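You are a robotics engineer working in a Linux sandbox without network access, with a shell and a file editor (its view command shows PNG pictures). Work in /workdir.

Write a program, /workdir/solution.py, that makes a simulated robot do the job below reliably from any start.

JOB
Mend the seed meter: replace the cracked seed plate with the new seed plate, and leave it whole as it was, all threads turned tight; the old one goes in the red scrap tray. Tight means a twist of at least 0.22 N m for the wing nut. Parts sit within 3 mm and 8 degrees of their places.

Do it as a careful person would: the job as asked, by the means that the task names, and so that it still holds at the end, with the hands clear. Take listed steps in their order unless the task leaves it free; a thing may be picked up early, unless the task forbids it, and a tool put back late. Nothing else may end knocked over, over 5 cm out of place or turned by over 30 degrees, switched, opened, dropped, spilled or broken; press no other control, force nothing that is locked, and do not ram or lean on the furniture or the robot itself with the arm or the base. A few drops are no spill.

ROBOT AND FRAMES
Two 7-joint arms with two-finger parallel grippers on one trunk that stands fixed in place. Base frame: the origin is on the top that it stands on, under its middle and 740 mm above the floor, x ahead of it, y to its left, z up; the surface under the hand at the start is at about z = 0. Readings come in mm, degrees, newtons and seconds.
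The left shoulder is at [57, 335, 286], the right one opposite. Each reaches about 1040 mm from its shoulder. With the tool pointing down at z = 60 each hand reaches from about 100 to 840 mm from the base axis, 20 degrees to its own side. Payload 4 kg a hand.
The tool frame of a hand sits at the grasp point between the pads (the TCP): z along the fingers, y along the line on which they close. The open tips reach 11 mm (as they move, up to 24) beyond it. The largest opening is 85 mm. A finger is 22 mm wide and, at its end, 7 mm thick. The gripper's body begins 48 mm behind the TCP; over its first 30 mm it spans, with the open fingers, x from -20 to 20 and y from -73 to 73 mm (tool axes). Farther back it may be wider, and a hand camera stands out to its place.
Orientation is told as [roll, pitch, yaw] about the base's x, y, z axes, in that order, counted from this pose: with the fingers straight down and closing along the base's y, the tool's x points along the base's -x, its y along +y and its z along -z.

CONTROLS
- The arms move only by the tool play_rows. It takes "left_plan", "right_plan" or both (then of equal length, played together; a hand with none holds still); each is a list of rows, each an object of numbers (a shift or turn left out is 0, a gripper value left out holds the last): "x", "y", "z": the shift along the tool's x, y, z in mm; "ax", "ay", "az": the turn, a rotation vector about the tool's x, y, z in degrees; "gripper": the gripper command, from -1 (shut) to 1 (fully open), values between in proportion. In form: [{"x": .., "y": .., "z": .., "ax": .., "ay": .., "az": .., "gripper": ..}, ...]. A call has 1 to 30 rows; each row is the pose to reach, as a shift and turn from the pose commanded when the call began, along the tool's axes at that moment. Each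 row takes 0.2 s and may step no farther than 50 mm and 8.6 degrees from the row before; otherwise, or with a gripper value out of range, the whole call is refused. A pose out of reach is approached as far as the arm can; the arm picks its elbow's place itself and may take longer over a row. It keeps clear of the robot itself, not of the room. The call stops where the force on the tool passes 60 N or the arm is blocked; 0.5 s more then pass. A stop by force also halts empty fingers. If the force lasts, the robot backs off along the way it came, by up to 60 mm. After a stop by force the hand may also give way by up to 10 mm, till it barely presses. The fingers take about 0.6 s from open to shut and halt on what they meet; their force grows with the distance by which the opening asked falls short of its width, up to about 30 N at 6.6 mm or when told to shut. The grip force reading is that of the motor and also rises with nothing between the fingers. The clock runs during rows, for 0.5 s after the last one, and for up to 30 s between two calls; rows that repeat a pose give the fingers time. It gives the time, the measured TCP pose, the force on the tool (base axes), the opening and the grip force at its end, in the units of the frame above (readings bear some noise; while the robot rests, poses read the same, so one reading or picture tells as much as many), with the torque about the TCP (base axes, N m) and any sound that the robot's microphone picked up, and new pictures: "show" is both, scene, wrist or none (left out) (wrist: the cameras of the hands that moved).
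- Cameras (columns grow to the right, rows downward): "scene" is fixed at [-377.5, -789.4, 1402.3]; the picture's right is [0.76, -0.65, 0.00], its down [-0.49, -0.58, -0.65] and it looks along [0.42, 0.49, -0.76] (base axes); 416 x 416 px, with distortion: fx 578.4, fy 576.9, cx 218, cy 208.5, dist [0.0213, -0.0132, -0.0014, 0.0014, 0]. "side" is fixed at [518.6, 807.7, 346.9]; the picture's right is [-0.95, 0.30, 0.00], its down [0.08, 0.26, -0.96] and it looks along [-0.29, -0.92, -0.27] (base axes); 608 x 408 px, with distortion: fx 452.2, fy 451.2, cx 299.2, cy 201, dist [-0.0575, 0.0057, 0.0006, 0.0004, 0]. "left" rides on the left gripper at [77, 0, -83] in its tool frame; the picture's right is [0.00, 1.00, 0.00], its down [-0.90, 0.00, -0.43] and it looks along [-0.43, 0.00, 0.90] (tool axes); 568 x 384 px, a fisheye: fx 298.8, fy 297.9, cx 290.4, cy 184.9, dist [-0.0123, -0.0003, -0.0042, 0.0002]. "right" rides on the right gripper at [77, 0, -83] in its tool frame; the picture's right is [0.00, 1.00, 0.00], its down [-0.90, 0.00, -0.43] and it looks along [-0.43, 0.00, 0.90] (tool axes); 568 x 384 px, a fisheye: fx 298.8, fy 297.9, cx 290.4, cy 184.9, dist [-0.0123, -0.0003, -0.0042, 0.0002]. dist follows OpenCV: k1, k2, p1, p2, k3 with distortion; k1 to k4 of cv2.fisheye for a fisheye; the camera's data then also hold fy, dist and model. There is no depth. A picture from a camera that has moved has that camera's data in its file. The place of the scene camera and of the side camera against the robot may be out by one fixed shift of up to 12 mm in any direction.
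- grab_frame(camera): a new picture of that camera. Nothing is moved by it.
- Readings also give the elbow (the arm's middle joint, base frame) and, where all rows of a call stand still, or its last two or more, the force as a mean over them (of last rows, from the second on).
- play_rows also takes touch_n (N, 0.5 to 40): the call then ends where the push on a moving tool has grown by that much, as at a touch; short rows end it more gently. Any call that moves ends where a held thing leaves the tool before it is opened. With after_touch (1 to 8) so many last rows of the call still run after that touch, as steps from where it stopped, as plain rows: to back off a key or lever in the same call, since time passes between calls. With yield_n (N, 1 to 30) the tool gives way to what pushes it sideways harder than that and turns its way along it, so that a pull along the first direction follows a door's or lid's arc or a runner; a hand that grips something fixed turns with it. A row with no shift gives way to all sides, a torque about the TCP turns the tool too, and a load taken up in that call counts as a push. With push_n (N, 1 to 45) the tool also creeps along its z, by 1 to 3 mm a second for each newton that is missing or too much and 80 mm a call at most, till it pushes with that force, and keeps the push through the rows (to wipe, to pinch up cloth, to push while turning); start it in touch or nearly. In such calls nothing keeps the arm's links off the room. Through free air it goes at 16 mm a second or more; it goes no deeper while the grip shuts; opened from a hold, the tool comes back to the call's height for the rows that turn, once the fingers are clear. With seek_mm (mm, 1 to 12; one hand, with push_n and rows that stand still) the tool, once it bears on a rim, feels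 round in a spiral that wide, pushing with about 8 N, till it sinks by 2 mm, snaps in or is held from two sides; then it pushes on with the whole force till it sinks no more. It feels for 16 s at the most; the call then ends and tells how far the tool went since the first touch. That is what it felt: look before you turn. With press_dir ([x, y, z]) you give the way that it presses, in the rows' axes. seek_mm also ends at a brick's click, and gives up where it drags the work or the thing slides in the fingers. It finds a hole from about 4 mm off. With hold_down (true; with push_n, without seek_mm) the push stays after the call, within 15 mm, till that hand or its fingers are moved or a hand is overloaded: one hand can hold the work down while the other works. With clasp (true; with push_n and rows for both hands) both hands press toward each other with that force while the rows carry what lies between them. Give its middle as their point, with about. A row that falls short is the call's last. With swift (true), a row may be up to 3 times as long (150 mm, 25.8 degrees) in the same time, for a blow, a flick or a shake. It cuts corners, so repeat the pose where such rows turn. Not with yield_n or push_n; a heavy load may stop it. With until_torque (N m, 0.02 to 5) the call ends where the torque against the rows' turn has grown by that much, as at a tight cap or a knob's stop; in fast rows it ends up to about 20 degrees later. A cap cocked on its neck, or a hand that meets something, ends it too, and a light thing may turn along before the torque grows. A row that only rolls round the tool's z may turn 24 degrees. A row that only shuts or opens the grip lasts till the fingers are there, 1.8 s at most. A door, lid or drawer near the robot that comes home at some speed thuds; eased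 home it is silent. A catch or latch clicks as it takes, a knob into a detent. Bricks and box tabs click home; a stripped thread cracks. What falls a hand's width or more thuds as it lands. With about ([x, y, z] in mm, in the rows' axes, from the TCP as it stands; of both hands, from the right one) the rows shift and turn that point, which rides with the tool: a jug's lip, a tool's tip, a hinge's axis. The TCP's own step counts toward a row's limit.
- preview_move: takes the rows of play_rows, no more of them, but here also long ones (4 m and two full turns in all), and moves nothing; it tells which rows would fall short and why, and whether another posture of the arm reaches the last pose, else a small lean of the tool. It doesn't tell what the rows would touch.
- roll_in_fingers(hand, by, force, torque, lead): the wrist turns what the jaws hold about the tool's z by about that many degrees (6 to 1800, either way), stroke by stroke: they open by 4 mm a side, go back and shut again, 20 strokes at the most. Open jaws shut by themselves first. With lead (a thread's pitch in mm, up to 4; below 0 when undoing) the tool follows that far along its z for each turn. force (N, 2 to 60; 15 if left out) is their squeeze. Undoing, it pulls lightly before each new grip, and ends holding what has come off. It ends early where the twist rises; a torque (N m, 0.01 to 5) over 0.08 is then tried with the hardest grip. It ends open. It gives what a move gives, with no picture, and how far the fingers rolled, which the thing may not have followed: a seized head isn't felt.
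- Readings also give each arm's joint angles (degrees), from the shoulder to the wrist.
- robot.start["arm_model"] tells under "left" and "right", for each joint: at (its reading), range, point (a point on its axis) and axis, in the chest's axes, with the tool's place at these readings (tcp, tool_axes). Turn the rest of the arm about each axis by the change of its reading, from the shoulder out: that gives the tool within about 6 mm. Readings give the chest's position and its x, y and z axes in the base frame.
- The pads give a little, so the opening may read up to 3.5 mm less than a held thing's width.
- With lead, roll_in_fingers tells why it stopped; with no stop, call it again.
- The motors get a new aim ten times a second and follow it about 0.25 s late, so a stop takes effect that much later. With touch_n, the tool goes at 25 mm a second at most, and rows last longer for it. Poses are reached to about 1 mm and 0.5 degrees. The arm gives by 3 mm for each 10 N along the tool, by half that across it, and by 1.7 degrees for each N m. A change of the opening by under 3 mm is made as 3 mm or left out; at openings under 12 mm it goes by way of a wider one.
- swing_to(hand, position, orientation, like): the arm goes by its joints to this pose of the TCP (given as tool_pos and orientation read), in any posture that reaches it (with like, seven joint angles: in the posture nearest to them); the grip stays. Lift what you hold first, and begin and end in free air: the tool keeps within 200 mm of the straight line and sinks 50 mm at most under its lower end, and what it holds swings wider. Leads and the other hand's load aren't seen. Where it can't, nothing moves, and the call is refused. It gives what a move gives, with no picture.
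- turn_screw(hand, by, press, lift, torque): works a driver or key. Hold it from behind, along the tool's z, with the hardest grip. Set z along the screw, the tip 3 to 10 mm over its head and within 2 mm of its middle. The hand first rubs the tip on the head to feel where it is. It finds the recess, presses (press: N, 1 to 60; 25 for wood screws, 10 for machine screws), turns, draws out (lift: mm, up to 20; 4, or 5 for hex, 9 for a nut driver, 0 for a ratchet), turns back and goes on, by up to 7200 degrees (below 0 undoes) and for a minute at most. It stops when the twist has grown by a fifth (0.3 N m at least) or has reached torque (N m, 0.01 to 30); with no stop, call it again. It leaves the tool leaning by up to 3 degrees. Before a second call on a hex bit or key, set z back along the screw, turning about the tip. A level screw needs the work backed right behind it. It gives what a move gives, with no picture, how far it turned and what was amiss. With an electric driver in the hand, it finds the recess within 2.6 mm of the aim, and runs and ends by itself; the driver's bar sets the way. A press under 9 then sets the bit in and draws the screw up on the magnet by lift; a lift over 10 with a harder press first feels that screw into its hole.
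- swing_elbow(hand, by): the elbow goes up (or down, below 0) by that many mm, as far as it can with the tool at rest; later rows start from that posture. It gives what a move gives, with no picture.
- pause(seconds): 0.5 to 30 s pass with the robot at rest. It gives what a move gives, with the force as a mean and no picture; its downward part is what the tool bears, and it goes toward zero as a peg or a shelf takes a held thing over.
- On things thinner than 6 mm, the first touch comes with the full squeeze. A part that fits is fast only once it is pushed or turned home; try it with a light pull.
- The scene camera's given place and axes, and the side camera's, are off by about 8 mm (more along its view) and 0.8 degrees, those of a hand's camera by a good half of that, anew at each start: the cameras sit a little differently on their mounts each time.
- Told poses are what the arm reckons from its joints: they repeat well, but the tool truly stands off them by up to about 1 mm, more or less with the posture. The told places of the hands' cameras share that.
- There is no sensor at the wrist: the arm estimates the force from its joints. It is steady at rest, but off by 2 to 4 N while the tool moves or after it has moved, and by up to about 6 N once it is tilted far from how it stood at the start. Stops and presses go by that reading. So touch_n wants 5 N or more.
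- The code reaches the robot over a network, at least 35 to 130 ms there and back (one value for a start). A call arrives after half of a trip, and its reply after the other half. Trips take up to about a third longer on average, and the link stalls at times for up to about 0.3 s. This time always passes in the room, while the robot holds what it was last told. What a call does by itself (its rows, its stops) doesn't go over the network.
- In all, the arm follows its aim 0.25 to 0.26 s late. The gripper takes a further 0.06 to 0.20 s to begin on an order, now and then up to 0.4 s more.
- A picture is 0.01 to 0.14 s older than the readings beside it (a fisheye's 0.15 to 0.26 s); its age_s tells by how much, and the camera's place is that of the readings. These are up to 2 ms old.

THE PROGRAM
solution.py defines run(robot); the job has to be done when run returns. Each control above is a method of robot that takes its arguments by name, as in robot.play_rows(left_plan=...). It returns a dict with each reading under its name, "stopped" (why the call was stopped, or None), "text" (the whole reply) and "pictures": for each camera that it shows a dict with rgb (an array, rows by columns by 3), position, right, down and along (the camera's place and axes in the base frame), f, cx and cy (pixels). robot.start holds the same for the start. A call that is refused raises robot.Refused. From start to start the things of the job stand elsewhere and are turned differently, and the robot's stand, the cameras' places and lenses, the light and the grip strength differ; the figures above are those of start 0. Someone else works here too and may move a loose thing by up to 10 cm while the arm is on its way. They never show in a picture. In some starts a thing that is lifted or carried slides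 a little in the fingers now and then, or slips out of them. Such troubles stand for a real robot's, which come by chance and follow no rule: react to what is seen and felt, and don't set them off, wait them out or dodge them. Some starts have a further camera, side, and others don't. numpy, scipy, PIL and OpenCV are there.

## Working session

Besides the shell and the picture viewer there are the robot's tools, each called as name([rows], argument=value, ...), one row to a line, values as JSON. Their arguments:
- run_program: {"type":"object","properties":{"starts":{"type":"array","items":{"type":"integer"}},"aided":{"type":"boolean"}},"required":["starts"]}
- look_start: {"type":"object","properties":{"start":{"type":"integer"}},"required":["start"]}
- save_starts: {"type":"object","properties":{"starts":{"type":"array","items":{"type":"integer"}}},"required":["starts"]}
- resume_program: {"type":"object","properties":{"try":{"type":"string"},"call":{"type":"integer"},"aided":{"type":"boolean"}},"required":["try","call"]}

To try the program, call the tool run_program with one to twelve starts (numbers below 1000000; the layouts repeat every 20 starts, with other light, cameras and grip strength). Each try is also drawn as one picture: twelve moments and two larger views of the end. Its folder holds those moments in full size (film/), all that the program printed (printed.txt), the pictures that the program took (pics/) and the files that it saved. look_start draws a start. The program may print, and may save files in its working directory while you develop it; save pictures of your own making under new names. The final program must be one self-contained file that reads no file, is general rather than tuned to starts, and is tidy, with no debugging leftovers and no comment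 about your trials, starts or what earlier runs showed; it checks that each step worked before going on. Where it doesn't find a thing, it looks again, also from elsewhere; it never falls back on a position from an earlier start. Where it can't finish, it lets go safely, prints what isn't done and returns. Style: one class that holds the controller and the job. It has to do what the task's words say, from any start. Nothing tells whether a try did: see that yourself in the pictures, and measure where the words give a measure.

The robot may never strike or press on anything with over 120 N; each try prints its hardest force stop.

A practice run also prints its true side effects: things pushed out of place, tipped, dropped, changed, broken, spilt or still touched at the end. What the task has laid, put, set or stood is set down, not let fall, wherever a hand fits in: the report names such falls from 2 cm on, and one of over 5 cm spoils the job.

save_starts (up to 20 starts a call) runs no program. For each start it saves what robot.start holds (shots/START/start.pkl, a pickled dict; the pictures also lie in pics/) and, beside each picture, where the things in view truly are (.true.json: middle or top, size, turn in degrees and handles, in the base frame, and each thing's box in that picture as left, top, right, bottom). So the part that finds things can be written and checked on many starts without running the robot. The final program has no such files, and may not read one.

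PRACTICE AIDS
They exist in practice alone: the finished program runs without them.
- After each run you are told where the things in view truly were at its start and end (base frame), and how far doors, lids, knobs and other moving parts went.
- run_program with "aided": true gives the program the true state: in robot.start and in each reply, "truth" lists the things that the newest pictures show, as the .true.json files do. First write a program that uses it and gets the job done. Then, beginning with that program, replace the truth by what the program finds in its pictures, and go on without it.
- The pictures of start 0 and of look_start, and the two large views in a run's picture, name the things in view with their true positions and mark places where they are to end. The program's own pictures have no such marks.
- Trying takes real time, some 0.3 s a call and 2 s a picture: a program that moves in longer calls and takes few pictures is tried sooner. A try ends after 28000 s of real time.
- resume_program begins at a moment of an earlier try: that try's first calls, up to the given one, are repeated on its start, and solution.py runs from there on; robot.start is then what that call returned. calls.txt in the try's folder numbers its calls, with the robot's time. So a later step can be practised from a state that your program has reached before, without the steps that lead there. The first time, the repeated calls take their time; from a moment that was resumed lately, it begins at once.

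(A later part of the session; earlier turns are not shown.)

```bash
cd /workdir; cat src/c_vision.py
```

```text
# ---------------------------------------------------------------- pictures

BENCH_COLOUR = np.array([100.0, 124.0, 150.0])
RESTING = (5, 5, 0.3, 0.3, 0.3, 8)      # how far a fit may shift and turn a thing that rests on a flat top
LOOSE = (5, 5, 5, 15, 15, 15)           # and one that may lie any way


def colour_masks(rgb):
    """Sorts the pixels by colour, with the blue bench as the reference for white and brightness."""
    hue, strength, value = cv2.split(cv2.cvtColor(rgb, cv2.COLOR_RGB2HSV))
    bench = (abs(hue - 212) < 22) & (strength > 0.17) & (value > 60)
    if bench.sum() > 2000:
        rgb = (rgb * BENCH_COLOUR / np.median(rgb[bench], axis=0)).astype(np.float32)
        hue, strength, value = cv2.split(cv2.cvtColor(rgb, cv2.COLOR_RGB2HSV))
    masks = {
        'bench': (abs(hue - 212) < 25) & (strength > 0.2) & (value > 70),
        'green': (abs(hue - 132) < 38) & (strength > 0.25) & (value > 35),
        'red': (abs(wrapped(hue - 3)) < 17) & (strength > 0.35) & (value > 50),
        'yellow': (abs(hue - 48) < 26) & (strength > 0.3) & (value > 45),
        'pale': (strength < 0.24) & (value > 120),
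        'dark': (strength < 0.35) & (value < 105),
    }
    return {name: mask.astype(np.float32) for name, mask in masks.items()}


def make_view(picture, tool, opening):
    """A hand camera's picture, made ready for matching colours and edges."""
    rgb = cv2.GaussianBlur(picture['rgb'].astype(np.float32), (0, 0), 0.6)
    tone = np.sqrt(rgb * 255)
    dx, dy = (cv2.Sobel(tone, cv2.CV_32F, *order) / 8 for order in ((1, 0), (0, 1)))
    energy = (dx * dx + dy * dy).sum(axis=2)
    grain = max(2.0, 2.5 * math.sqrt(np.median(energy)))
    lines = np.dstack([(dx * dx - dy * dy).sum(axis=2), (2 * dx * dy).sum(axis=2)])
    told = shift(*picture['position'])
    axes = np.column_stack([picture['right'], picture['down'], picture['along']])
    told[:3, :3] = Rotation.from_matrix(axes).as_matrix()
    return SimpleNamespace(
        rgb=rgb, masks=colour_masks(cv2.GaussianBlur(rgb, (0, 0), 0.8)), grain=grain,
        lines=lines / (energy + 4 * grain ** 2)[..., None], told=told, eye=told,
        tool=tool, fingers=hand_shape(opening), bend=np.r_[np.asarray(picture['dist'])[::-1], 1.0],
        focal=np.array([picture['f'], picture['fy']]), centre=np.array([picture['cx'], picture['cy']]))


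def mounted(view, mount):
    """The view with the camera's true seat on the hand."""
    return SimpleNamespace(**{**vars(view), 'eye': view.told @ mount})


def project(view, points):
    local = (points - view.eye[:3, 3]) @ view.eye[:3, :3]
    radius = np.hypot(local[..., 0], local[..., 1]) + 1e-9
    angle = np.minimum(np.arctan2(radius, local[..., 2]), 1.5)
    scale = angle * np.polyval(view.bend, angle ** 2) / radius
    return local[..., :2] * scale[..., None] * view.focal + view.centre


def in_frame(view, pixels, margin=3):
    height, width = view.rgb.shape[:2]
    inside = ((pixels >= margin) & (pixels < [width - 1 - margin, height - 1 - margin])).all(axis=-1)
    return inside & (np.linalg.norm((pixels - view.centre) / view.focal, axis=-1) < 1.02)


def sample(image, pixels, how=cv2.INTER_LINEAR):
    """The image at a two-dimensional array of pixels."""
    return cv2.remap(image, pixels.astype(np.float32), None, how, borderMode=cv2.BORDER_REPLICATE)


def unhidden(view, points, things):
    """Which of the points the view shows, with the fingers and these (shape, pose) in the way."""
    shown = in_frame(view, project(view, points))
    for shape, pose in [*things, (view.fingers, view.tool)]:
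        shown &= first_hit(shape, pose, view.eye[:3, 3], points, 0.3) > 0.995
    return shown


def seen_edges(view, shape, pose, others=()):
    """The shape's edges that the view should show: point, tangent and outward, and which are bold."""
    eye = view.eye[:3, 3]
    edges = shape.edges
    sight = unit(carried(inverse(pose), eye) - edges[:, :3])
    first, second = (edges[:, 6:9] * sight).sum(axis=1), (edges[:, 9:12] * sight).sum(axis=1)
    outline = (first > 0) != (second > 0)
    crease = (np.minimum(first, second) > 0.15) & ((edges[:, 6:9] * edges[:, 9:12]).sum(axis=1) < 0.75)
    keep = (outline | crease) & (abs((edges[:, 3:6] * sight).sum(axis=1)) < 0.95)
    edges, outline, sight = edges[keep], outline[keep], sight[keep]
    outward = unit(np.cross(edges[:, 3:6], sight))
    outward *= np.sign((outward * (edges[:, 6:9] + edges[:, 9:12])).sum(axis=1, keepdims=True))
    points, beside = carried(pose, edges[:, :3]), carried(pose, edges[:, :3] + outward)
    keep = unhidden(view, points, others) & (first_hit(shape, pose, eye, points, 0.2) > 0.998)
    free = np.isinf(first_hit(shape, pose, eye, beside)) | (edges[:, 12] > 0)
    bold = ((outline & free) | (edges[:, 13] > 0)) & np.isinf(first_hit(view.fingers, view.tool, eye, beside))
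    return np.c_[edges[:, :6], outward][keep], bold[keep]


def edge_pixels(view, edges, pose):
    """Where the edges lie in the picture, and their normals there."""
    pixels = project(view, carried(pose, edges[:, :3]))
    along = unit(project(view, carried(pose, edges[:, :3] + 0.1 * edges[:, 3:6])) - pixels)
    return pixels, along[:, ::-1] * [1, -1]


def match_edges(view, pixels, normals, reach):
    """The best step in colour across each edge within reach: its offset, and how clear it is."""
    offsets = np.arange(-reach - 1, reach + 1.01, 0.5)
    across = pixels[:, None] + offsets[:, None] * normals[:, None]
    along = (normals[:, ::-1] * [1, -1])[:, None]
    colours = sum(sample(view.rgb, across + k * along, cv2.INTER_CUBIC) for k in (-1, 0, 1)) / 3
    colours *= 8 / np.sqrt(colours.mean(axis=(1, 2), keepdims=True).clip(20))
    steps, offsets = np.linalg.norm(colours[:, 2:] - colours[:, :-2], axis=2), offsets[1:-1]
    peaks = (steps[:, 1:-1] >= steps[:, :-2]) & (steps[:, 1:-1] > steps[:, 2:])
    merit = peaks * np.sqrt(steps[:, 1:-1]) * np.exp(-0.5 * (offsets[1:-1] / reach) ** 2)
    best, row = merit.argmax(axis=1) + 1, np.arange(len(pixels))
    before, step, after = steps[row, best - 1], steps[row, best], steps[row, best + 1]
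    finer = np.clip(0.25 * (before - after) / np.minimum(before - 2 * step + after, -1e-6), -0.25, 0.25)
    return offsets[best] + finer, peaks[row, best - 1] * np.clip((step / view.grain - 0.7) / 2, 0, 1)


def fit_edges(scene_at, spread, reaches=(5, 4, 3, 2, 1.5, 1.5)):
    """Finds the numbers, near zero within their spread, at which a model's edges meet those seen.

    scene_at(numbers) lists (view, shape, pose, others). Also gives the share of the bold edges met.
    """
    spread = np.asarray(spread, float)
    numbers, share = np.zeros(len(spread)), 0.0
    for reach in reaches:
        found = []
        for view, shape, pose, others in scene_at(numbers):
            edges, bold = seen_edges(view, shape, pose, others)
            pixels, normals = edge_pixels(view, edges, pose)
            offsets, clear = match_edges(view, pixels, normals, reach) if len(edges) else np.zeros((2, 0))
            found.append((edges[:, :3], pixels + offsets[:, None] * normals, normals, clear, bold))
        _, targets, normals, clear, bold = map(np.concatenate, zip(*found))
        if bold.sum() < 15:
            return numbers, 0.0

        def misses(trial):
            pixels = [project(view, carried(pose, seen[0]))
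                      for (view, _, pose, _), seen in zip(scene_at(trial), found)]
            return ((np.vstack(pixels) - targets) * normals).sum(axis=1)

        miss = misses(numbers)
        slopes = np.column_stack([(misses(numbers + step) - miss) / 0.01 for step in 0.01 * np.eye(len(spread))])
        step = np.zeros(len(spread))
        for scale in np.geomspace(reach, reach / 4, 6):
            weights = clear * np.where(bold, 0.25, 0.1) / (1 + ((miss + slopes @ step) / scale) ** 2)
            step = -np.linalg.solve(slopes.T @ (weights[:, None] * slopes) + np.diag(spread ** -2.0),
                                    slopes.T @ (weights * miss) + numbers * spread ** -2.0)
        numbers = numbers + step
        share = float(np.mean(((abs(miss + slopes @ step) < 0.7) & (clear > 0.2))[bold]))
    return numbers, share


def inner_pixels(view, edges, pose):
    return project(view, carried(pose, edges[:, :3] - 1.5 * edges[:, 6:9]))


def rough_poses(views, item, poses, offsets, others=(), count=5):
    """The few best matches among the poses, each tried at all the offsets."""
    middle, scores = carried(poses[0], item.middle), np.zeros((len(poses), len(offsets)))
    for view in views:
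        slides = (project(view, middle + offsets) - project(view, middle))[:, None]
        lines = cv2.GaussianBlur(view.lines, (0, 0), max(0.7, view.focal[0] / math.dist(middle, view.eye[:3, 3])))
        for score, pose in zip(scores, poses):
            edges, bold = seen_edges(view, item.shape, pose, others)
            if bold.sum() >= 15:
                edges, bold = edges[::len(edges) // 150 + 1], bold[::len(edges) // 150 + 1]
                pixels, normals = edge_pixels(view, edges, pose)
                ways = np.c_[normals[:, 0] ** 2 - normals[:, 1] ** 2, 2 * normals.prod(axis=1)]
                weights = np.where(bold, 1.0, 0.6)[:, None]
                score += np.tensordot(sample(lines, pixels + slides), ways * weights / weights.sum())
                score += 0.3 * sample(view.masks[item.colour], inner_pixels(view, edges, pose) + slides).mean(axis=1)
    return [shift(*offsets[scores[i].argmax()]) @ poses[i] for i in np.argsort(-scores.max(axis=1))[:count]]


def colour_agreement(views, item, pose, others):
    """From 0 to 1: how well the colours inside the thing's outline, and at its marks, bear out this pose."""
    inside, wrong = [], [0.0]
    for view in views:
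        edges, bold = seen_edges(view, item.shape, pose, others)
        if bold.sum() >= 15:
            inside += list(sample(view.masks[item.colour], inner_pixels(view, edges[bold], pose)[None])[0])
        for point, own in item.marks:
            point = carried(pose, np.array([point]))
            if unhidden(view, point, [(item.shape, pose), *others])[0]:
                wrong.append(abs(own - sample(view.masks[item.colour], project(view, point)[None])[0, 0]))
    return min(1.0, 0.2 + 1.6 * np.mean(inside)) * (1 - 0.5 * np.mean(wrong)) if inside else 0.0


def fine_pose(views, item, pose, spread, others=(), axes=np.eye(4), reaches=(4, 3, 2, 1.5, 1.5)):
    """Fits the thing's pose, which may change by about spread along the axes. Gives a merit and the pose."""
    def scene(step):
        return [(view, item.shape, nudged(pose, step, axes), others) for view in views]

    step, share = fit_edges(scene, spread, reaches)
    pose = nudged(pose, step, axes)
    return share * colour_agreement(views, item, pose, others), pose


def best_of(matches):
    return max(matches, key=lambda match: match[0], default=(0.0, None))


def offset_grid(reach, step, first=(1, 0, 0), second=(0, 1, 0)):
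    steps = np.arange(-reach, reach + step / 2, step)
    return (steps[:, None, None] * first + steps[None, :, None] * second).reshape(-1, 3)


def poses_about(views, item, middle, rests, loose, others=()):
    """Matches for a thing with its middle near this point, and turned like one of the rests.

    Unless it is loose, it keeps the height and the tilt that it is given.
    """
    offsets = offset_grid(12, 2.4)
    if loose:
        offsets = np.vstack([offsets + [0, 0, z] for z in (-10, -5, 0, 5, 10)])
    poses = [shift(*middle) @ rest @ shift(*-item.middle) for rest in rests]
    spread = LOOSE if loose else RESTING
    matches = [fine_pose(views, item, pose @ twin, spread, others)
               for pose in rough_poses(views, item, poses, offsets, () if loose else others, 6 // len(item.twins) + 2)
               for twin in item.twins]
    return matches + [fine_pose(views, item, best_of(matches)[1], spread, others)]


def plausibility(views, item, pose, others, clutter):
    """Marks down a pose at which the thing would be mostly hidden, sunk into something, or afloat."""
    points = carried(pose, item.shape.points)
    shown = np.mean([unhidden(view, points, others) for view in views])
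    gap = min([points[:, 2].min()] + [gap_to(shape, place, points) for shape, place in others])
    sunk = gap < -3 or map_values(clutter, points).min() < -6
    return min(1.0, shown / 0.55) * (0.5 if sunk else 0.8 if gap > 4 else 1.0)


def yaws_of(item, rest):
    """The rest, turned to all the different yaws."""
    period = item.symmetry if tilt_of(rest) < 10 else 360
    return turned_round([at_origin(rest)], 4 if item.patch[1] > 50 else 10, max(period, 1))


# ---------------------------------------------------------------- maps of the bench

BENCH_CELL = 4.0
BENCH_GRID = np.stack(np.meshgrid(np.arange(-156, 660, BENCH_CELL), np.arange(-696, 696, BENCH_CELL), [0.0],
                                  indexing='ij'), axis=-1)[:, :, 0]


def cell_index(cells, points):
    """The cells of these points in a map of the bench, however fine it is."""
    size = BENCH_CELL * len(BENCH_GRID) / len(cells)
    index = ((points[..., :2] - BENCH_GRID[0, 0, :2] + BENCH_CELL / 2) // size).astype(int)
    index = index.clip(0, np.array(cells.shape[:2]) - 1)
    return index[..., 0], index[..., 1]


def map_values(cells, points):
    return cells[cell_index(cells, points)]


def hidden_cells(view, things, margin, height=0.0):
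    """The bench's cells, raised by height, that these (shape, pose) hide when grown by the margin."""
    coarse = BENCH_GRID[1::3, 1::3] + [0, 0, height]
    hidden = np.zeros(coarse.shape[:2], np.uint8)
    for shape, pose in things:
        hits = first_hit(shape, pose, view.eye[:3, 3], coarse.reshape(-1, 3), -margin)
        hidden |= (hits < 1.1).reshape(hidden.shape)
    return cv2.resize(hidden, BENCH_GRID.shape[1::-1], interpolation=cv2.INTER_NEAREST) > 0


def bench_map(view, mask, height=0.0):
    """A mask of the view at the bench's cells, raised by height, and which of these are in sight."""
    pixels = project(view, BENCH_GRID + [0, 0, height])
    in_sight = in_frame(view, pixels) & ~hidden_cells(view, [(view.fingers, view.tool)], 2.5, height)
    return sample(mask, pixels) * in_sight, in_sight


def room_map(blocked):
    """The distance of each cell from the blocked ones, below zero inside them. Specks don't count."""
    blocked = cv2.morphologyEx(blocked.astype(np.uint8), cv2.MORPH_OPEN, np.ones((3, 3), np.uint8))
    return BENCH_CELL * (cv2.distanceTransform(1 - blocked, cv2.DIST_L2, 5).clip(0, 1000)
                         - cv2.distanceTransform(blocked, cv2.DIST_L2, 5).clip(0, 1000))


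def grown(heights, cells):
    return cv2.dilate(heights, cv2.getStructuringElement(cv2.MORPH_ELLIPSE, (2 * cells + 1, 2 * cells + 1)))


def relief_map(things, clutter):
    """The height of all that stands on the bench, in three layers: grown sideways by 2, 6 and 14 mm."""
    heights = cv2.resize((5 * (5 - clutter)).clip(0, 300), None, fx=2, fy=2)
    for shape, pose in things:
        points = carried(pose, shape.points)
        (x0, y0, _), (x1, y1, _) = points.min(axis=0), points.max(axis=0)
        feet = np.mgrid[x0:x1:1.9, y0:y1:1.9, :1].reshape(3, -1).T
        feet[:, 2] = 1e5 * (1 - first_hit(shape, pose, pose[:3, 3] * [1, 1, 0] + [0, 0, 1e5], feet).clip(0, 1))
        points = np.vstack([points, feet])
        np.maximum.at(heights, cell_index(heights, points), points[:, 2])
    return np.dstack([grown(heights, cells) for cells in (1, 3, 7)])


def unexplained(view, colour, coats):
    """Where the view has this colour, though the (points, colour) of known things don't or have another shade."""
    expected = np.zeros(view.rgb.shape[:2], np.uint8)
    for points, coat in sorted(coats, key=lambda coat: coat[0][:, 2].min()):
        cv2.fillConvexPoly(expected, cv2.convexHull(project(view, points).round().astype(np.int32)), int(coat == colour))
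    if not expected.any():
        return view.masks[colour]
    shade = view.rgb.mean(axis=2)
    unlike = abs(shade / np.median(shade[expected > 0]) - 1) > 0.1
    return view.masks[colour] * np.where(grown(expected, 2) == 0, 1, 0.7 * unlike).astype(np.float32)


def patches(views, item, coats, heights, ceiling, count=6):
    """The few points, at these heights and under the ceiling map, about which the views show the thing's colour."""
    inner, outer = item.patch
    reach = int((outer + 24) / BENCH_CELL)
    radius = BENCH_CELL * np.hypot(*np.mgrid[-reach:reach + 1, -reach:reach + 1])
    inside, around = (radius >= inner) & (radius <= outer), (radius > outer + 12) & (radius <= outer + 24)
    masks, scores = [unexplained(view, item.colour, coats) for view in views], []
    for height in heights:
        votes, voters = np.sum([bench_map(view, mask, height) for view, mask in zip(views, masks)], axis=0)
        agreed = (votes / np.maximum(voters, 1)) ** 2 * (voters / len(views)) ** 0.25
        scores.append(cv2.filter2D(agreed, -1, inside / inside.sum() - around / around.sum()) * (height <= ceiling))
    scores, found = np.array(scores), []
    while len(found) < count and scores.max() > 0.1:
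        level, *cell = np.unravel_index(scores.argmax(), scores.shape)
        found.append(BENCH_GRID[tuple(cell)] + [0, 0, heights[level]])
        scores[:, np.linalg.norm((BENCH_GRID - found[-1])[..., :2], axis=2) < outer + 8] = 0
    return found
```

```bash
cd /workdir; sed -n 1,450p src/d_job.py
```

```text
# ---------------------------------------------------------------- the controller and the job

CRUISE = 170.0          # TCP height at which an empty hand passes over the meter
HIGH = 390.0            # TCP height above everything on the bench
CARRY = 102.0           # height of a carried part's underside
LOOK = 45.0             # how far above a grip the hand takes its last look
STEEP = 45.0            # a lean of the tool that is only taken up and given up from the straight pose
NUT_ROOM = 54.0         # the opening at which the fingers turn freely round the wing nut
STOP_TORQUE = 0.35      # ends a tightening stroke, N m
PROOF_TORQUE = 0.42     # the nut has to bear this, N m
WRIST_GIVE = 1.7        # degrees per N m
PULL = 2.0              # how far the hand is sent beyond the nut to pull on it lightly
GOOD_MATCH = 0.58
FAIR_MATCH = 0.4        # is enough for a part that is seen in its seat
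TIME_LIMIT = 3000.0


class SeedMeterJob:
    """A step that goes wrong raises RuntimeError; it is then begun again from a new look."""

    def __init__(self, robot):
        self.robot = robot
        self.state = dict(robot.start)
        self.deadline = self.state['time_s'] + TIME_LIMIT
        self.arms = {hand: self.arm_sizes(hand) for hand in ('left', 'right')}
        self.fixtures = [(TRUNK, shift()), *[(ARM_COLUMN, shift(*arm.shoulder[:2])) for arm in self.arms.values()]]
        self.hand = 'left'
        self.mounts = {}        # each hand camera's true seat, once measured
        self.view = None
        self.places = {}        # where the things were last seen
        self.lost = set()       # parts that may no longer be there
        self.fallen = set()     # parts that slipped and have not been set down since
        self.held = None
        self.hold = None        # the held part's pose in the tool frame
        self.width = None       # and the opening that it should keep
        self.failed_poses = []
        self.setbacks = []      # the hand at work in each failed attempt at the present step
        self.bare = np.zeros(BENCH_GRID.shape[:2], bool)
        self.clutter = room_map(self.bare)      # distance from what is not part of the job
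        self.relief = None
        self.spots = []

    # ------------------------------------------------------------ the job

    def run(self):
        steps = [
            ('survey the bench', self.survey),
            ('take off the wing nut', lambda: self.take_off('nut')),
            ('take off the cone', lambda: self.take_off('cone')),
            ('take off the brush', lambda: self.take_off('brush')),
            ('put the cracked plate in the scrap tray', self.scrap_old_plate),
            ('fit the new plate', lambda: self.fit('new plate')),
            ('fit the brush', lambda: self.fit('brush')),
            ('fit the cone', lambda: self.fit('cone')),
            ('put on and tighten the wing nut', self.tighten_nut),
            ('check the work', self.inspect),
        ]
        for number, (title, step) in enumerate(steps):
            if not self.persist(title, step):
                print('Not done:', ', '.join(title for title, _ in steps[number:]))
                break
        else:
            print('The seed meter is mended.')
        self.deadline = self.state['time_s'] + 120
        self.persist('withdraw the hand', self.withdraw)

    def persist(self, title, step, attempts=12):
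        self.setbacks = []
        while len(self.setbacks) < attempts:
            try:
                if self.setbacks:
                    self.free_hand()
                step()
                return True
            except RuntimeError as trouble:
                print(f'{title}: {trouble}')
                self.setbacks.append(self.hand)
            except TimeoutError as trouble:
                print(f'{title}: {trouble}')
                break
        return False

    def survey(self):
        """Clears the view, finds the meter, the tray and the new plate, and charts the bench."""
        self.places, self.mounts = {}, {}
        for self.hand in ('right', 'left'):
            self.move(at_height(self.tool(), max(HIGH, self.tool()[2, 3])) @ shift(x=20), opening=85)
            if self.hand == 'right':
                self.swing(self.parked())
        overview = self.discover('meter')
        views = self.gauge_camera()
        for name in ('old plate', 'brush', 'cone', 'nut'):
            self.places[name] = self.seat(name)
        if not self.track(views, 'nut'):
            raise RuntimeError('the wing nut is not seen on the meter')
        views.insert(0, mounted(overview, self.mounts[self.hand]))
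        for name in ('tray', 'new plate'):
            views.append(self.discover(name, views[:1]))
        self.chart(views)

    def take_off(self, name):
        self.bring(name, None, self.is_aside)

    def scrap_old_plate(self):
        if not self.track([self.view], 'tray'):
            self.discover('tray')
        self.bring('old plate', self.tray_goals, self.is_in_tray)

    def fit(self, name):
        """Puts the part in its seat, after any that belong under it and have had to be moved."""
        for part in STACK[:STACK.index(name) + 1]:
            self.bring(part, self.seat_goals, self.is_seated)

    def inspect(self):
        """Looks the meter and the tray over, and puts right what is loose."""
        views = self.look_round(self.places['meter'])
        for name in PARTS:
            if not self.track(views, name):
                self.lost.add(name)
        self.bring('brush', self.seat_goals, self.is_seated)
        if 'old plate' in self.lost or not self.is_in_tray('old plate'):
            self.scrap_old_plate()
        for name in ('new plate', 'cone', 'nut'):
            if name in self.lost:
                self.find(name)
            if not self.is_seated(name):
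                raise RuntimeError(f'the {name} is not in its place')

    def withdraw(self):
        if self.held:
            self.move(shift(z=-min(self.load_points()[:, 2]) - 2) @ self.tool(), pace=4, touch_n=6)
            self.release()
        self.free_hand()
        self.move(self.aloft(self.tool()))

    # ------------------------------------------------------------ where things belong

    def seat(self, name):
        return self.places['meter'] @ THINGS[name].seat

    def is_seated(self, name, pose=None):
        """Whether the part is in its place; the nut may still be anywhere on its thread."""
        offset = inverse(self.seat(name)) @ (self.places[name] if pose is None else pose)
        highest = THREAD_LENGTH + 3 if name == 'nut' else 2.5
        turned = yaw_of(offset) if name == 'brush' else 0
        return (np.hypot(*offset[:2, 3]) < 2.5 and -3 < offset[2, 3] < highest
                and tilt_of(offset) < 6 and abs(turned) < 8)

    def is_aside(self, name):
        return self.places[name][2, 3] < 2.5 and tilt_of(self.places[name]) < 8

    def is_in_tray(self, name):
        offset = inverse(self.places['tray']) @ self.places[name]
        return (name not in self.fallen and abs(offset[:2, 3]).max() < 25
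                and offset[2, 3] < TRAY_FLOOR + 4 and tilt_of(offset) < 6)

    def seat_goals(self, name, hold):
        """Goals for a part that is held like this are (tool pose, cost, how to put it there)."""
        step = 30 if name in ('nut', 'cone') else THINGS[name].symmetry
        return [(self.seat(name) @ turn(z=yaw) @ inverse(hold), lean_of(hold), self.insert)
                for yaw in range(0, 360, step) if is_squarely_held(THINGS[name], hold)]

    def tray_goals(self, name, hold):
        return [(self.places['tray'] @ shift(x, y, TRAY_FLOOR) @ turn(z=yaw) @ inverse(hold),
                 lean_of(hold) + math.hypot(x, y), self.lay_in_tray)
                for x, y, yaw in itertools.product((-10, 0, 10), (-10, 0, 10), range(0, 360, 30))
                if is_squarely_held(THINGS[name], hold)]

    def parking_goals(self, name, hold, width):
        """Free spots of the bench, with the tool leaning so that the part comes as near upright as it can."""
        item, steepest, goals = THINGS[name], righting_pitch(hold), []
        for pitch in steepest - np.sign(steepest) * np.arange(0, 32 if abs(steepest) > 30 else 1, 6):
            tool = tool_pose((0, 0, 0), 0, pitch)
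            part = carried(tool @ hold, item.shape.points)
            height = max(-part[:, 2].min(), 1 - carried(tool, hand_points(width))[:, 2].min())
            tool = shift(*-part[:, :2].mean(axis=0), height) @ tool
            cost = tilt_cost(item, tilt_of(tool @ hold)) + 8 * (height + part[:, 2].min()) + pitch ** 2 / 200
            goals += [(spot @ turn(z=yaw) @ tool, cost + extra, self.set_down)
                      for spot, extra in self.spots for yaw in range(0, 360, 30)]
        return goals

    def free_spots(self, name):
        """Bare spots near the meter and ahead of the robot, with room round the part, as (pose, cost)."""
        bare, in_sight = bench_map(self.view, self.view.masks['bench'])
        newly_covered = in_sight & (bare < 0.5) & ~hidden_cells(self.view, self.others(None), 10)
        room = room_map(~self.bare | newly_covered | (self.relief[::2, ::2, 0] > 0))[::3, ::3].ravel()
        cells = BENCH_GRID[::3, ::3].reshape(-1, 3)
        needed = np.linalg.norm(THINGS[name].shape.points - THINGS[name].middle, axis=1).max() + 8
        costs = (np.linalg.norm(cells - self.places['meter'][:3, 3], axis=1) / 10 + np.maximum(0, 100 - cells[:, 0]) / 3
                 + np.maximum(0, needed + 40 - room) / 2 + np.where(room < needed, np.inf, 0))
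        spots = []
        while len(spots) < 12 and np.isfinite(costs.min()):
            best = cells[costs.argmin()]
            spots.append((shift(*best), costs.min()))
            costs[np.linalg.norm(cells - best, axis=1) < 50] = np.inf
        return [(spot, cost - spots[0][1]) for spot, cost in spots]

    # ------------------------------------------------------------ moving a part

    def bring(self, name, goals, arrived):
        """Takes the part to one of its goals (None: any spot on the bench) until it is seen to have arrived."""
        for _ in range(6):
            if name in self.lost:
                self.find(name)
            if arrived(name):
                return
            if not self.carry(name, goals):
                self.dig_out(name)
        raise RuntimeError(f'the {name} does not get to its place')

    def carry(self, name, goals):
        """Moves the part to a goal, or to the bench if it has to be righted first. False if it cannot be gripped."""
        if name == 'nut' and self.is_seated(name):
            self.unscrew_nut()
        else:
            plan = self.approach(name, goals)
            if plan is None:
                return False
            self.grasp(name, plan.pick, plan.width)
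            self.lift(name)
        self.put_down(goals)
        return True

    def dig_out(self, name):
        """Parks the loose parts that leave the fingers no room at this one, and then the part itself."""
        points, known = carried(self.places[name], THINGS[name].shape.points), self.known(name)
        fast = ('cone', 'nut') if self.is_seated('nut') else ()
        gaps = {other: gap_to(THINGS[other].shape, known[other], points) for other in known
                if other in PARTS and other not in fast and not ('plate' in other and self.is_seated(other))}
        for other in sorted(gaps, key=gaps.get):
            if gaps[other] < 45 and self.carry(other, None) and self.carry(name, None):
                raise RuntimeError(f'the {other} was moved to get at the {name}')
        self.lost.add(name)
        raise RuntimeError(f'no way is seen to take the {name}')

    def approach(self, name, goals):
        """Hovers over the part until a new look finds it where the plan, if there is one, expects it."""
        for _ in range(5):
            before, plan = self.places[name], self.plan(name, goals)
            if plan is None:
                return None
            self.use(plan.hand)
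            self.travel(shift(z=LOOK) @ plan.pick, plan.width + plan.room)
            if not self.track([self.look()], name):
                self.find(name)
            elif is_near(before, self.places[name], 8, 10):
                if plan.width == THINGS[name].width and tilt_of(before) < 5:
                    plan.pick = self.places[name] @ inverse(before) @ plan.pick
                else:
                    middles = [carried(pose, THINGS[name].middle) for pose in (before, self.places[name])]
                    plan.pick = shift(*(middles[1] - middles[0])[:2]) @ plan.pick
                return plan
        raise RuntimeError(f'the {name} does not stay where it is seen')

    def grasp(self, name, pick, width):
        self.lost.add(name)
        self.move(shift(z=LOOK - 15) @ pick)
        self.move(pick, pace=5, settle=1, touch_n=8)
        if math.dist(self.tool()[:3, 3], pick[:3, 3]) > 2.5:
            self.failed_poses.append(pick)
            raise RuntimeError(f'the fingers met something on the way to the {name}')
        self.grip(0)
        self.width = self.opening()
        if not -5 < self.width - width < 6:
            self.failed_poses.append(pick)
            raise RuntimeError(f'the fingers missed the {name}')

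    def lift(self, name):
        """Measures how the part sits in the fingers, and raises it."""
        view = self.look()
        merit, pose = fine_pose([view], THINGS[name], self.places[name], (2, 2, 0.5, 1, 1, 5), self.others(name))
        self.held, self.hold = name, inverse(view.tool) @ (pose if merit > GOOD_MATCH else self.places[name])
        self.move(self.raised(self.tool()), pace=15, settle=1)

    def raised(self, tool):
        """The tool pose, lifted as far as needed for its load to pass over the meter."""
        lowest = carried(tool @ self.hold, THINGS[self.held].shape.points)[:, 2].min()
        return shift(z=max(0, CARRY - lowest)) @ tool

    def put_down(self, goals):
        """Carries the held part to the best of its goals, leaves it there and looks at it."""
        name = self.held
        self.look_at_load()
        goal = self.reachable_goal(goals)
        if lean_of(goal.tool) > STEEP:
            self.move(self.raised(straightened(goal.tool)), pace=25)
        self.move(self.raised(goal.tool), pace=25, settle=2)
        goal.put(goal.tool)
        self.release()
        self.fallen.discard(name)
        if tilt_of(self.places[name]) < 30:
            self.track([self.look()], name)

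    def set_down(self, tool):
        self.move(shift(z=18) @ tool, pace=15)
        self.move(shift(z=-5 if tilt_of(tool @ self.hold) < 10 else -0.5) @ tool, pace=3, touch_n=6)
        if self.tool()[2, 3] > tool[2, 3] + 8:
            self.failed_poses.append(tool)
            raise RuntimeError(f'the {self.held} met something on the way down')

    def lay_in_tray(self, tool):
        before, view = self.places['tray'], self.look()
        if not (self.track([view], 'tray') or self.locate([view], 'tray')):
            raise RuntimeError('the tray is not where it was')
        tool = shift(*(self.places['tray'] - before)[:2, 3]) @ tool
        self.move(at_height(tool, self.tool()[2, 3]), pace=25)
        self.set_down(tool)

    def insert(self, tool):
        """Lowers the held part on to its stud, shaft or pins."""
        on_meter = inverse(self.places['meter']) @ tool @ self.hold
        home = self.seat(self.held)[2, 3] + (THREAD_LENGTH if self.held == 'nut' else 0)
        entries = THINGS[self.held].entries
        for attempt in range(4):
            for entry in entries:
                self.line_up(on_meter, entry + 4)
            self.move(shift(z=home - 2 - self.load()[2, 3]) @ self.tool(), pace=4, touch_n=7)
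            if attempt > 0 and self.load()[2, 3] > home + 2.5:
                down = self.tool()[:3, :3].T @ [0, 0, -1]
                self.play([np.zeros(6)] * 2, push_n=9, seek_mm=3, press_dir=down.round(4).tolist())
            if self.load()[2, 3] < home + 2.5:
                return
            entries = entries[-1:]
            self.move(shift(z=max(0, entries[0] + 5 - self.load()[2, 3])) @ self.tool(), pace=10, settle=2)
        raise RuntimeError(f'the {self.held} does not go home')

    def line_up(self, on_meter, height):
        """Brings the held part over its seat, judging part and meter in the same picture."""
        self.move(shift(z=height - self.load()[2, 3]) @ self.tool(), pace=4, settle=2, touch_n=8)
        for _ in range(4):
            self.look_at_load()
            self.track_meter(self.view)
            goal = at_height(self.places['meter'] @ on_meter, height)
            if self.held in ('nut', 'cone'):
                goal = goal @ turn(z=yaw_of(inverse(goal) @ self.load()))
            error = between(goal, self.load())
            if np.hypot(*error[:2]) < 0.4 and np.linalg.norm(error[3:]) < 1:
                return
            self.move(goal @ inverse(self.hold), pace=5, settle=2)

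    def release(self):
        self.places[self.held] = self.load()
        self.held = None
        self.grip(self.width + FINGER_ROOM)
        self.move(shift(z=LOOK + 15) @ self.tool(), pace=20, settle=2)

    def free_hand(self):
        """After a trouble: parks what the hand still holds, and lifts the hand clear."""
        if self.held:
            self.move(self.raised(self.tool()), pace=15, settle=2)
            if lean_of(self.tool()) > STEEP:
                self.move(self.raised(straightened(self.tool())), settle=2)
            self.put_down(None)
        elif self.tool()[2, 3] < CRUISE - 5 and self.reading('finger_force') > 2:
            self.grip(self.opening() + 14)
        self.rise()

    # ------------------------------------------------------------ the wing nut

    def reach_for_nut(self, way):
        """Puts the fingers round the nut on the stud, to turn it clockwise (way 1) or back (way -1)."""
        seat = self.seat('nut')
        self.use(min(self.arms, key=lambda hand: self.hand_cost(hand) / 5 + self.strain(
            hand, tool_pose(seat[:3, 3] + [0, 0, 60], self.free_yaw(hand, seat)))))
        self.travel(self.lookout(seat, CRUISE), NUT_ROOM)
        self.track_meter(self.look())
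        if not self.track([self.view], 'nut'):
            self.find('nut')
        if not self.is_seated('nut'):
            raise RuntimeError('the wing nut is not on the stud')
        nut, item = self.places['nut'], THINGS['nut']
        position = np.r_[self.places['meter'][:2, 3], nut[2, 3] + item.floor + tip_length(item.width)]
        middle = self.free_yaw(self.hand, nut)
        middle += wrapped(yaw_of(nut) - 22.5 * way + 90 - middle, 180)
        self.travel(at_height(tool_pose(position, middle), CRUISE), NUT_ROOM, upright_elbow=True)
        self.twist(-90 * way)
        pick = tool_pose(position, middle + 90 * way)
        self.move(shift(z=LOOK - 15) @ pick, settle=1)
        self.grasp('nut', pick, item.width)

    def turn_nut(self, angle, rise, **options):
        """One stroke with the fingers shut. Tells whether it was stopped."""
        stopped = self.twist(angle, rise, opening=0, **options)
        if not -3 < self.opening() - THINGS['nut'].width < 5:
            raise RuntimeError('the fingers lost the wing nut')
        self.places['nut'] = self.tool() @ inverse(upright_grip(THINGS['nut'], math.copysign(22.5, -angle), 0))
        return stopped

    def unscrew_nut(self):
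        """Turns the nut back by half turns, under a light pull, until it comes away."""
        self.reach_for_nut(-1)
        depth = self.seat('nut')[2, 3] + THREAD_LENGTH - self.places['nut'][2, 3]
        if depth < 1.5 and self.pull_nut_off(self.tool()[2, 3]):
            return
        for _ in range(24):
            height, slack = self.tool()[2, 3] + THREAD_PITCH / 2, PULL
            self.turn_nut(-180, THREAD_PITCH / 2, pull=PULL)
            depth -= THREAD_PITCH / 2
            if depth < 0.3 or self.tool()[2, 3] > height + 0.65 * PULL:
                if self.pull_nut_off(height):
                    return
                self.grip(NUT_ROOM)
                slack = self.tool()[2, 3] - height
            self.twist(180, -slack, opening=NUT_ROOM)
        raise RuntimeError('the wing nut does not come off')

    def pull_nut_off(self, height):
        """Lifts the nut away if it follows a light pull; else the hand goes back to this height."""
        start = self.tool()
        self.move(shift(z=10) @ start, pace=2, touch_n=8)
        if self.tool()[2, 3] - start[2, 3] < 4.5:
            self.move(at_height(self.tool(), height), settle=1)
            return False
        self.places['nut'] = self.tool() @ inverse(start) @ self.places['nut']
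        self.lift('nut')
        return True

    def tighten_nut(self):
        """Puts the nut on and turns it by half turns until it bears the proof torque."""
        self.fit('nut')
        self.reach_for_nut(1)
        depth = max(0.0, self.places['nut'][2, 3] - self.seat('nut')[2, 3]) + 0.5
        for _ in range(20):
            sink = min(depth, THREAD_PITCH / 2)
            depth -= sink
            start, turned = heading_of(self.tool()), 0.0
            for _ in range(8):
                stopped = self.turn_nut(180 - turned, -sink, until_torque=STOP_TORQUE)
                if stopped and self.proof_torque() > PROOF_TORQUE:
                    self.check_nut_is_down(depth)
                    return
                turned, sink = (start - heading_of(self.tool()) + 60) % 360 - 60, 0.0
                if turned > 165:
                    break
            self.twist(-turned if stopped else -180, opening=NUT_ROOM)
        raise RuntimeError('the wing nut does not get tight')

    def proof_torque(self):
        """Turns on a little, and gives the twist that the nut bears, as read and as the wrist springs back."""
        self.play([[0, 0, 0, 0, 0, angle] for angle in (4, 8, 12, 12, 12)])
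        torque, heading = self.reading('wrist_torque')[2], heading_of(self.tool())
        self.grip(NUT_ROOM)
        sprung = wrapped(heading - heading_of(self.tool()))
        return (torque - self.reading('wrist_torque')[2] + sprung / WRIST_GIVE) / 2

    def check_nut_is_down(self, depth):
        """A nut that got tight early, and is seen to stand high, is taken off to be put on afresh."""
        self.move(at_height(self.tool(), CRUISE), pace=20, settle=2)
        if not self.track([self.look()], 'nut') or depth > 3:
            self.find('nut')
```

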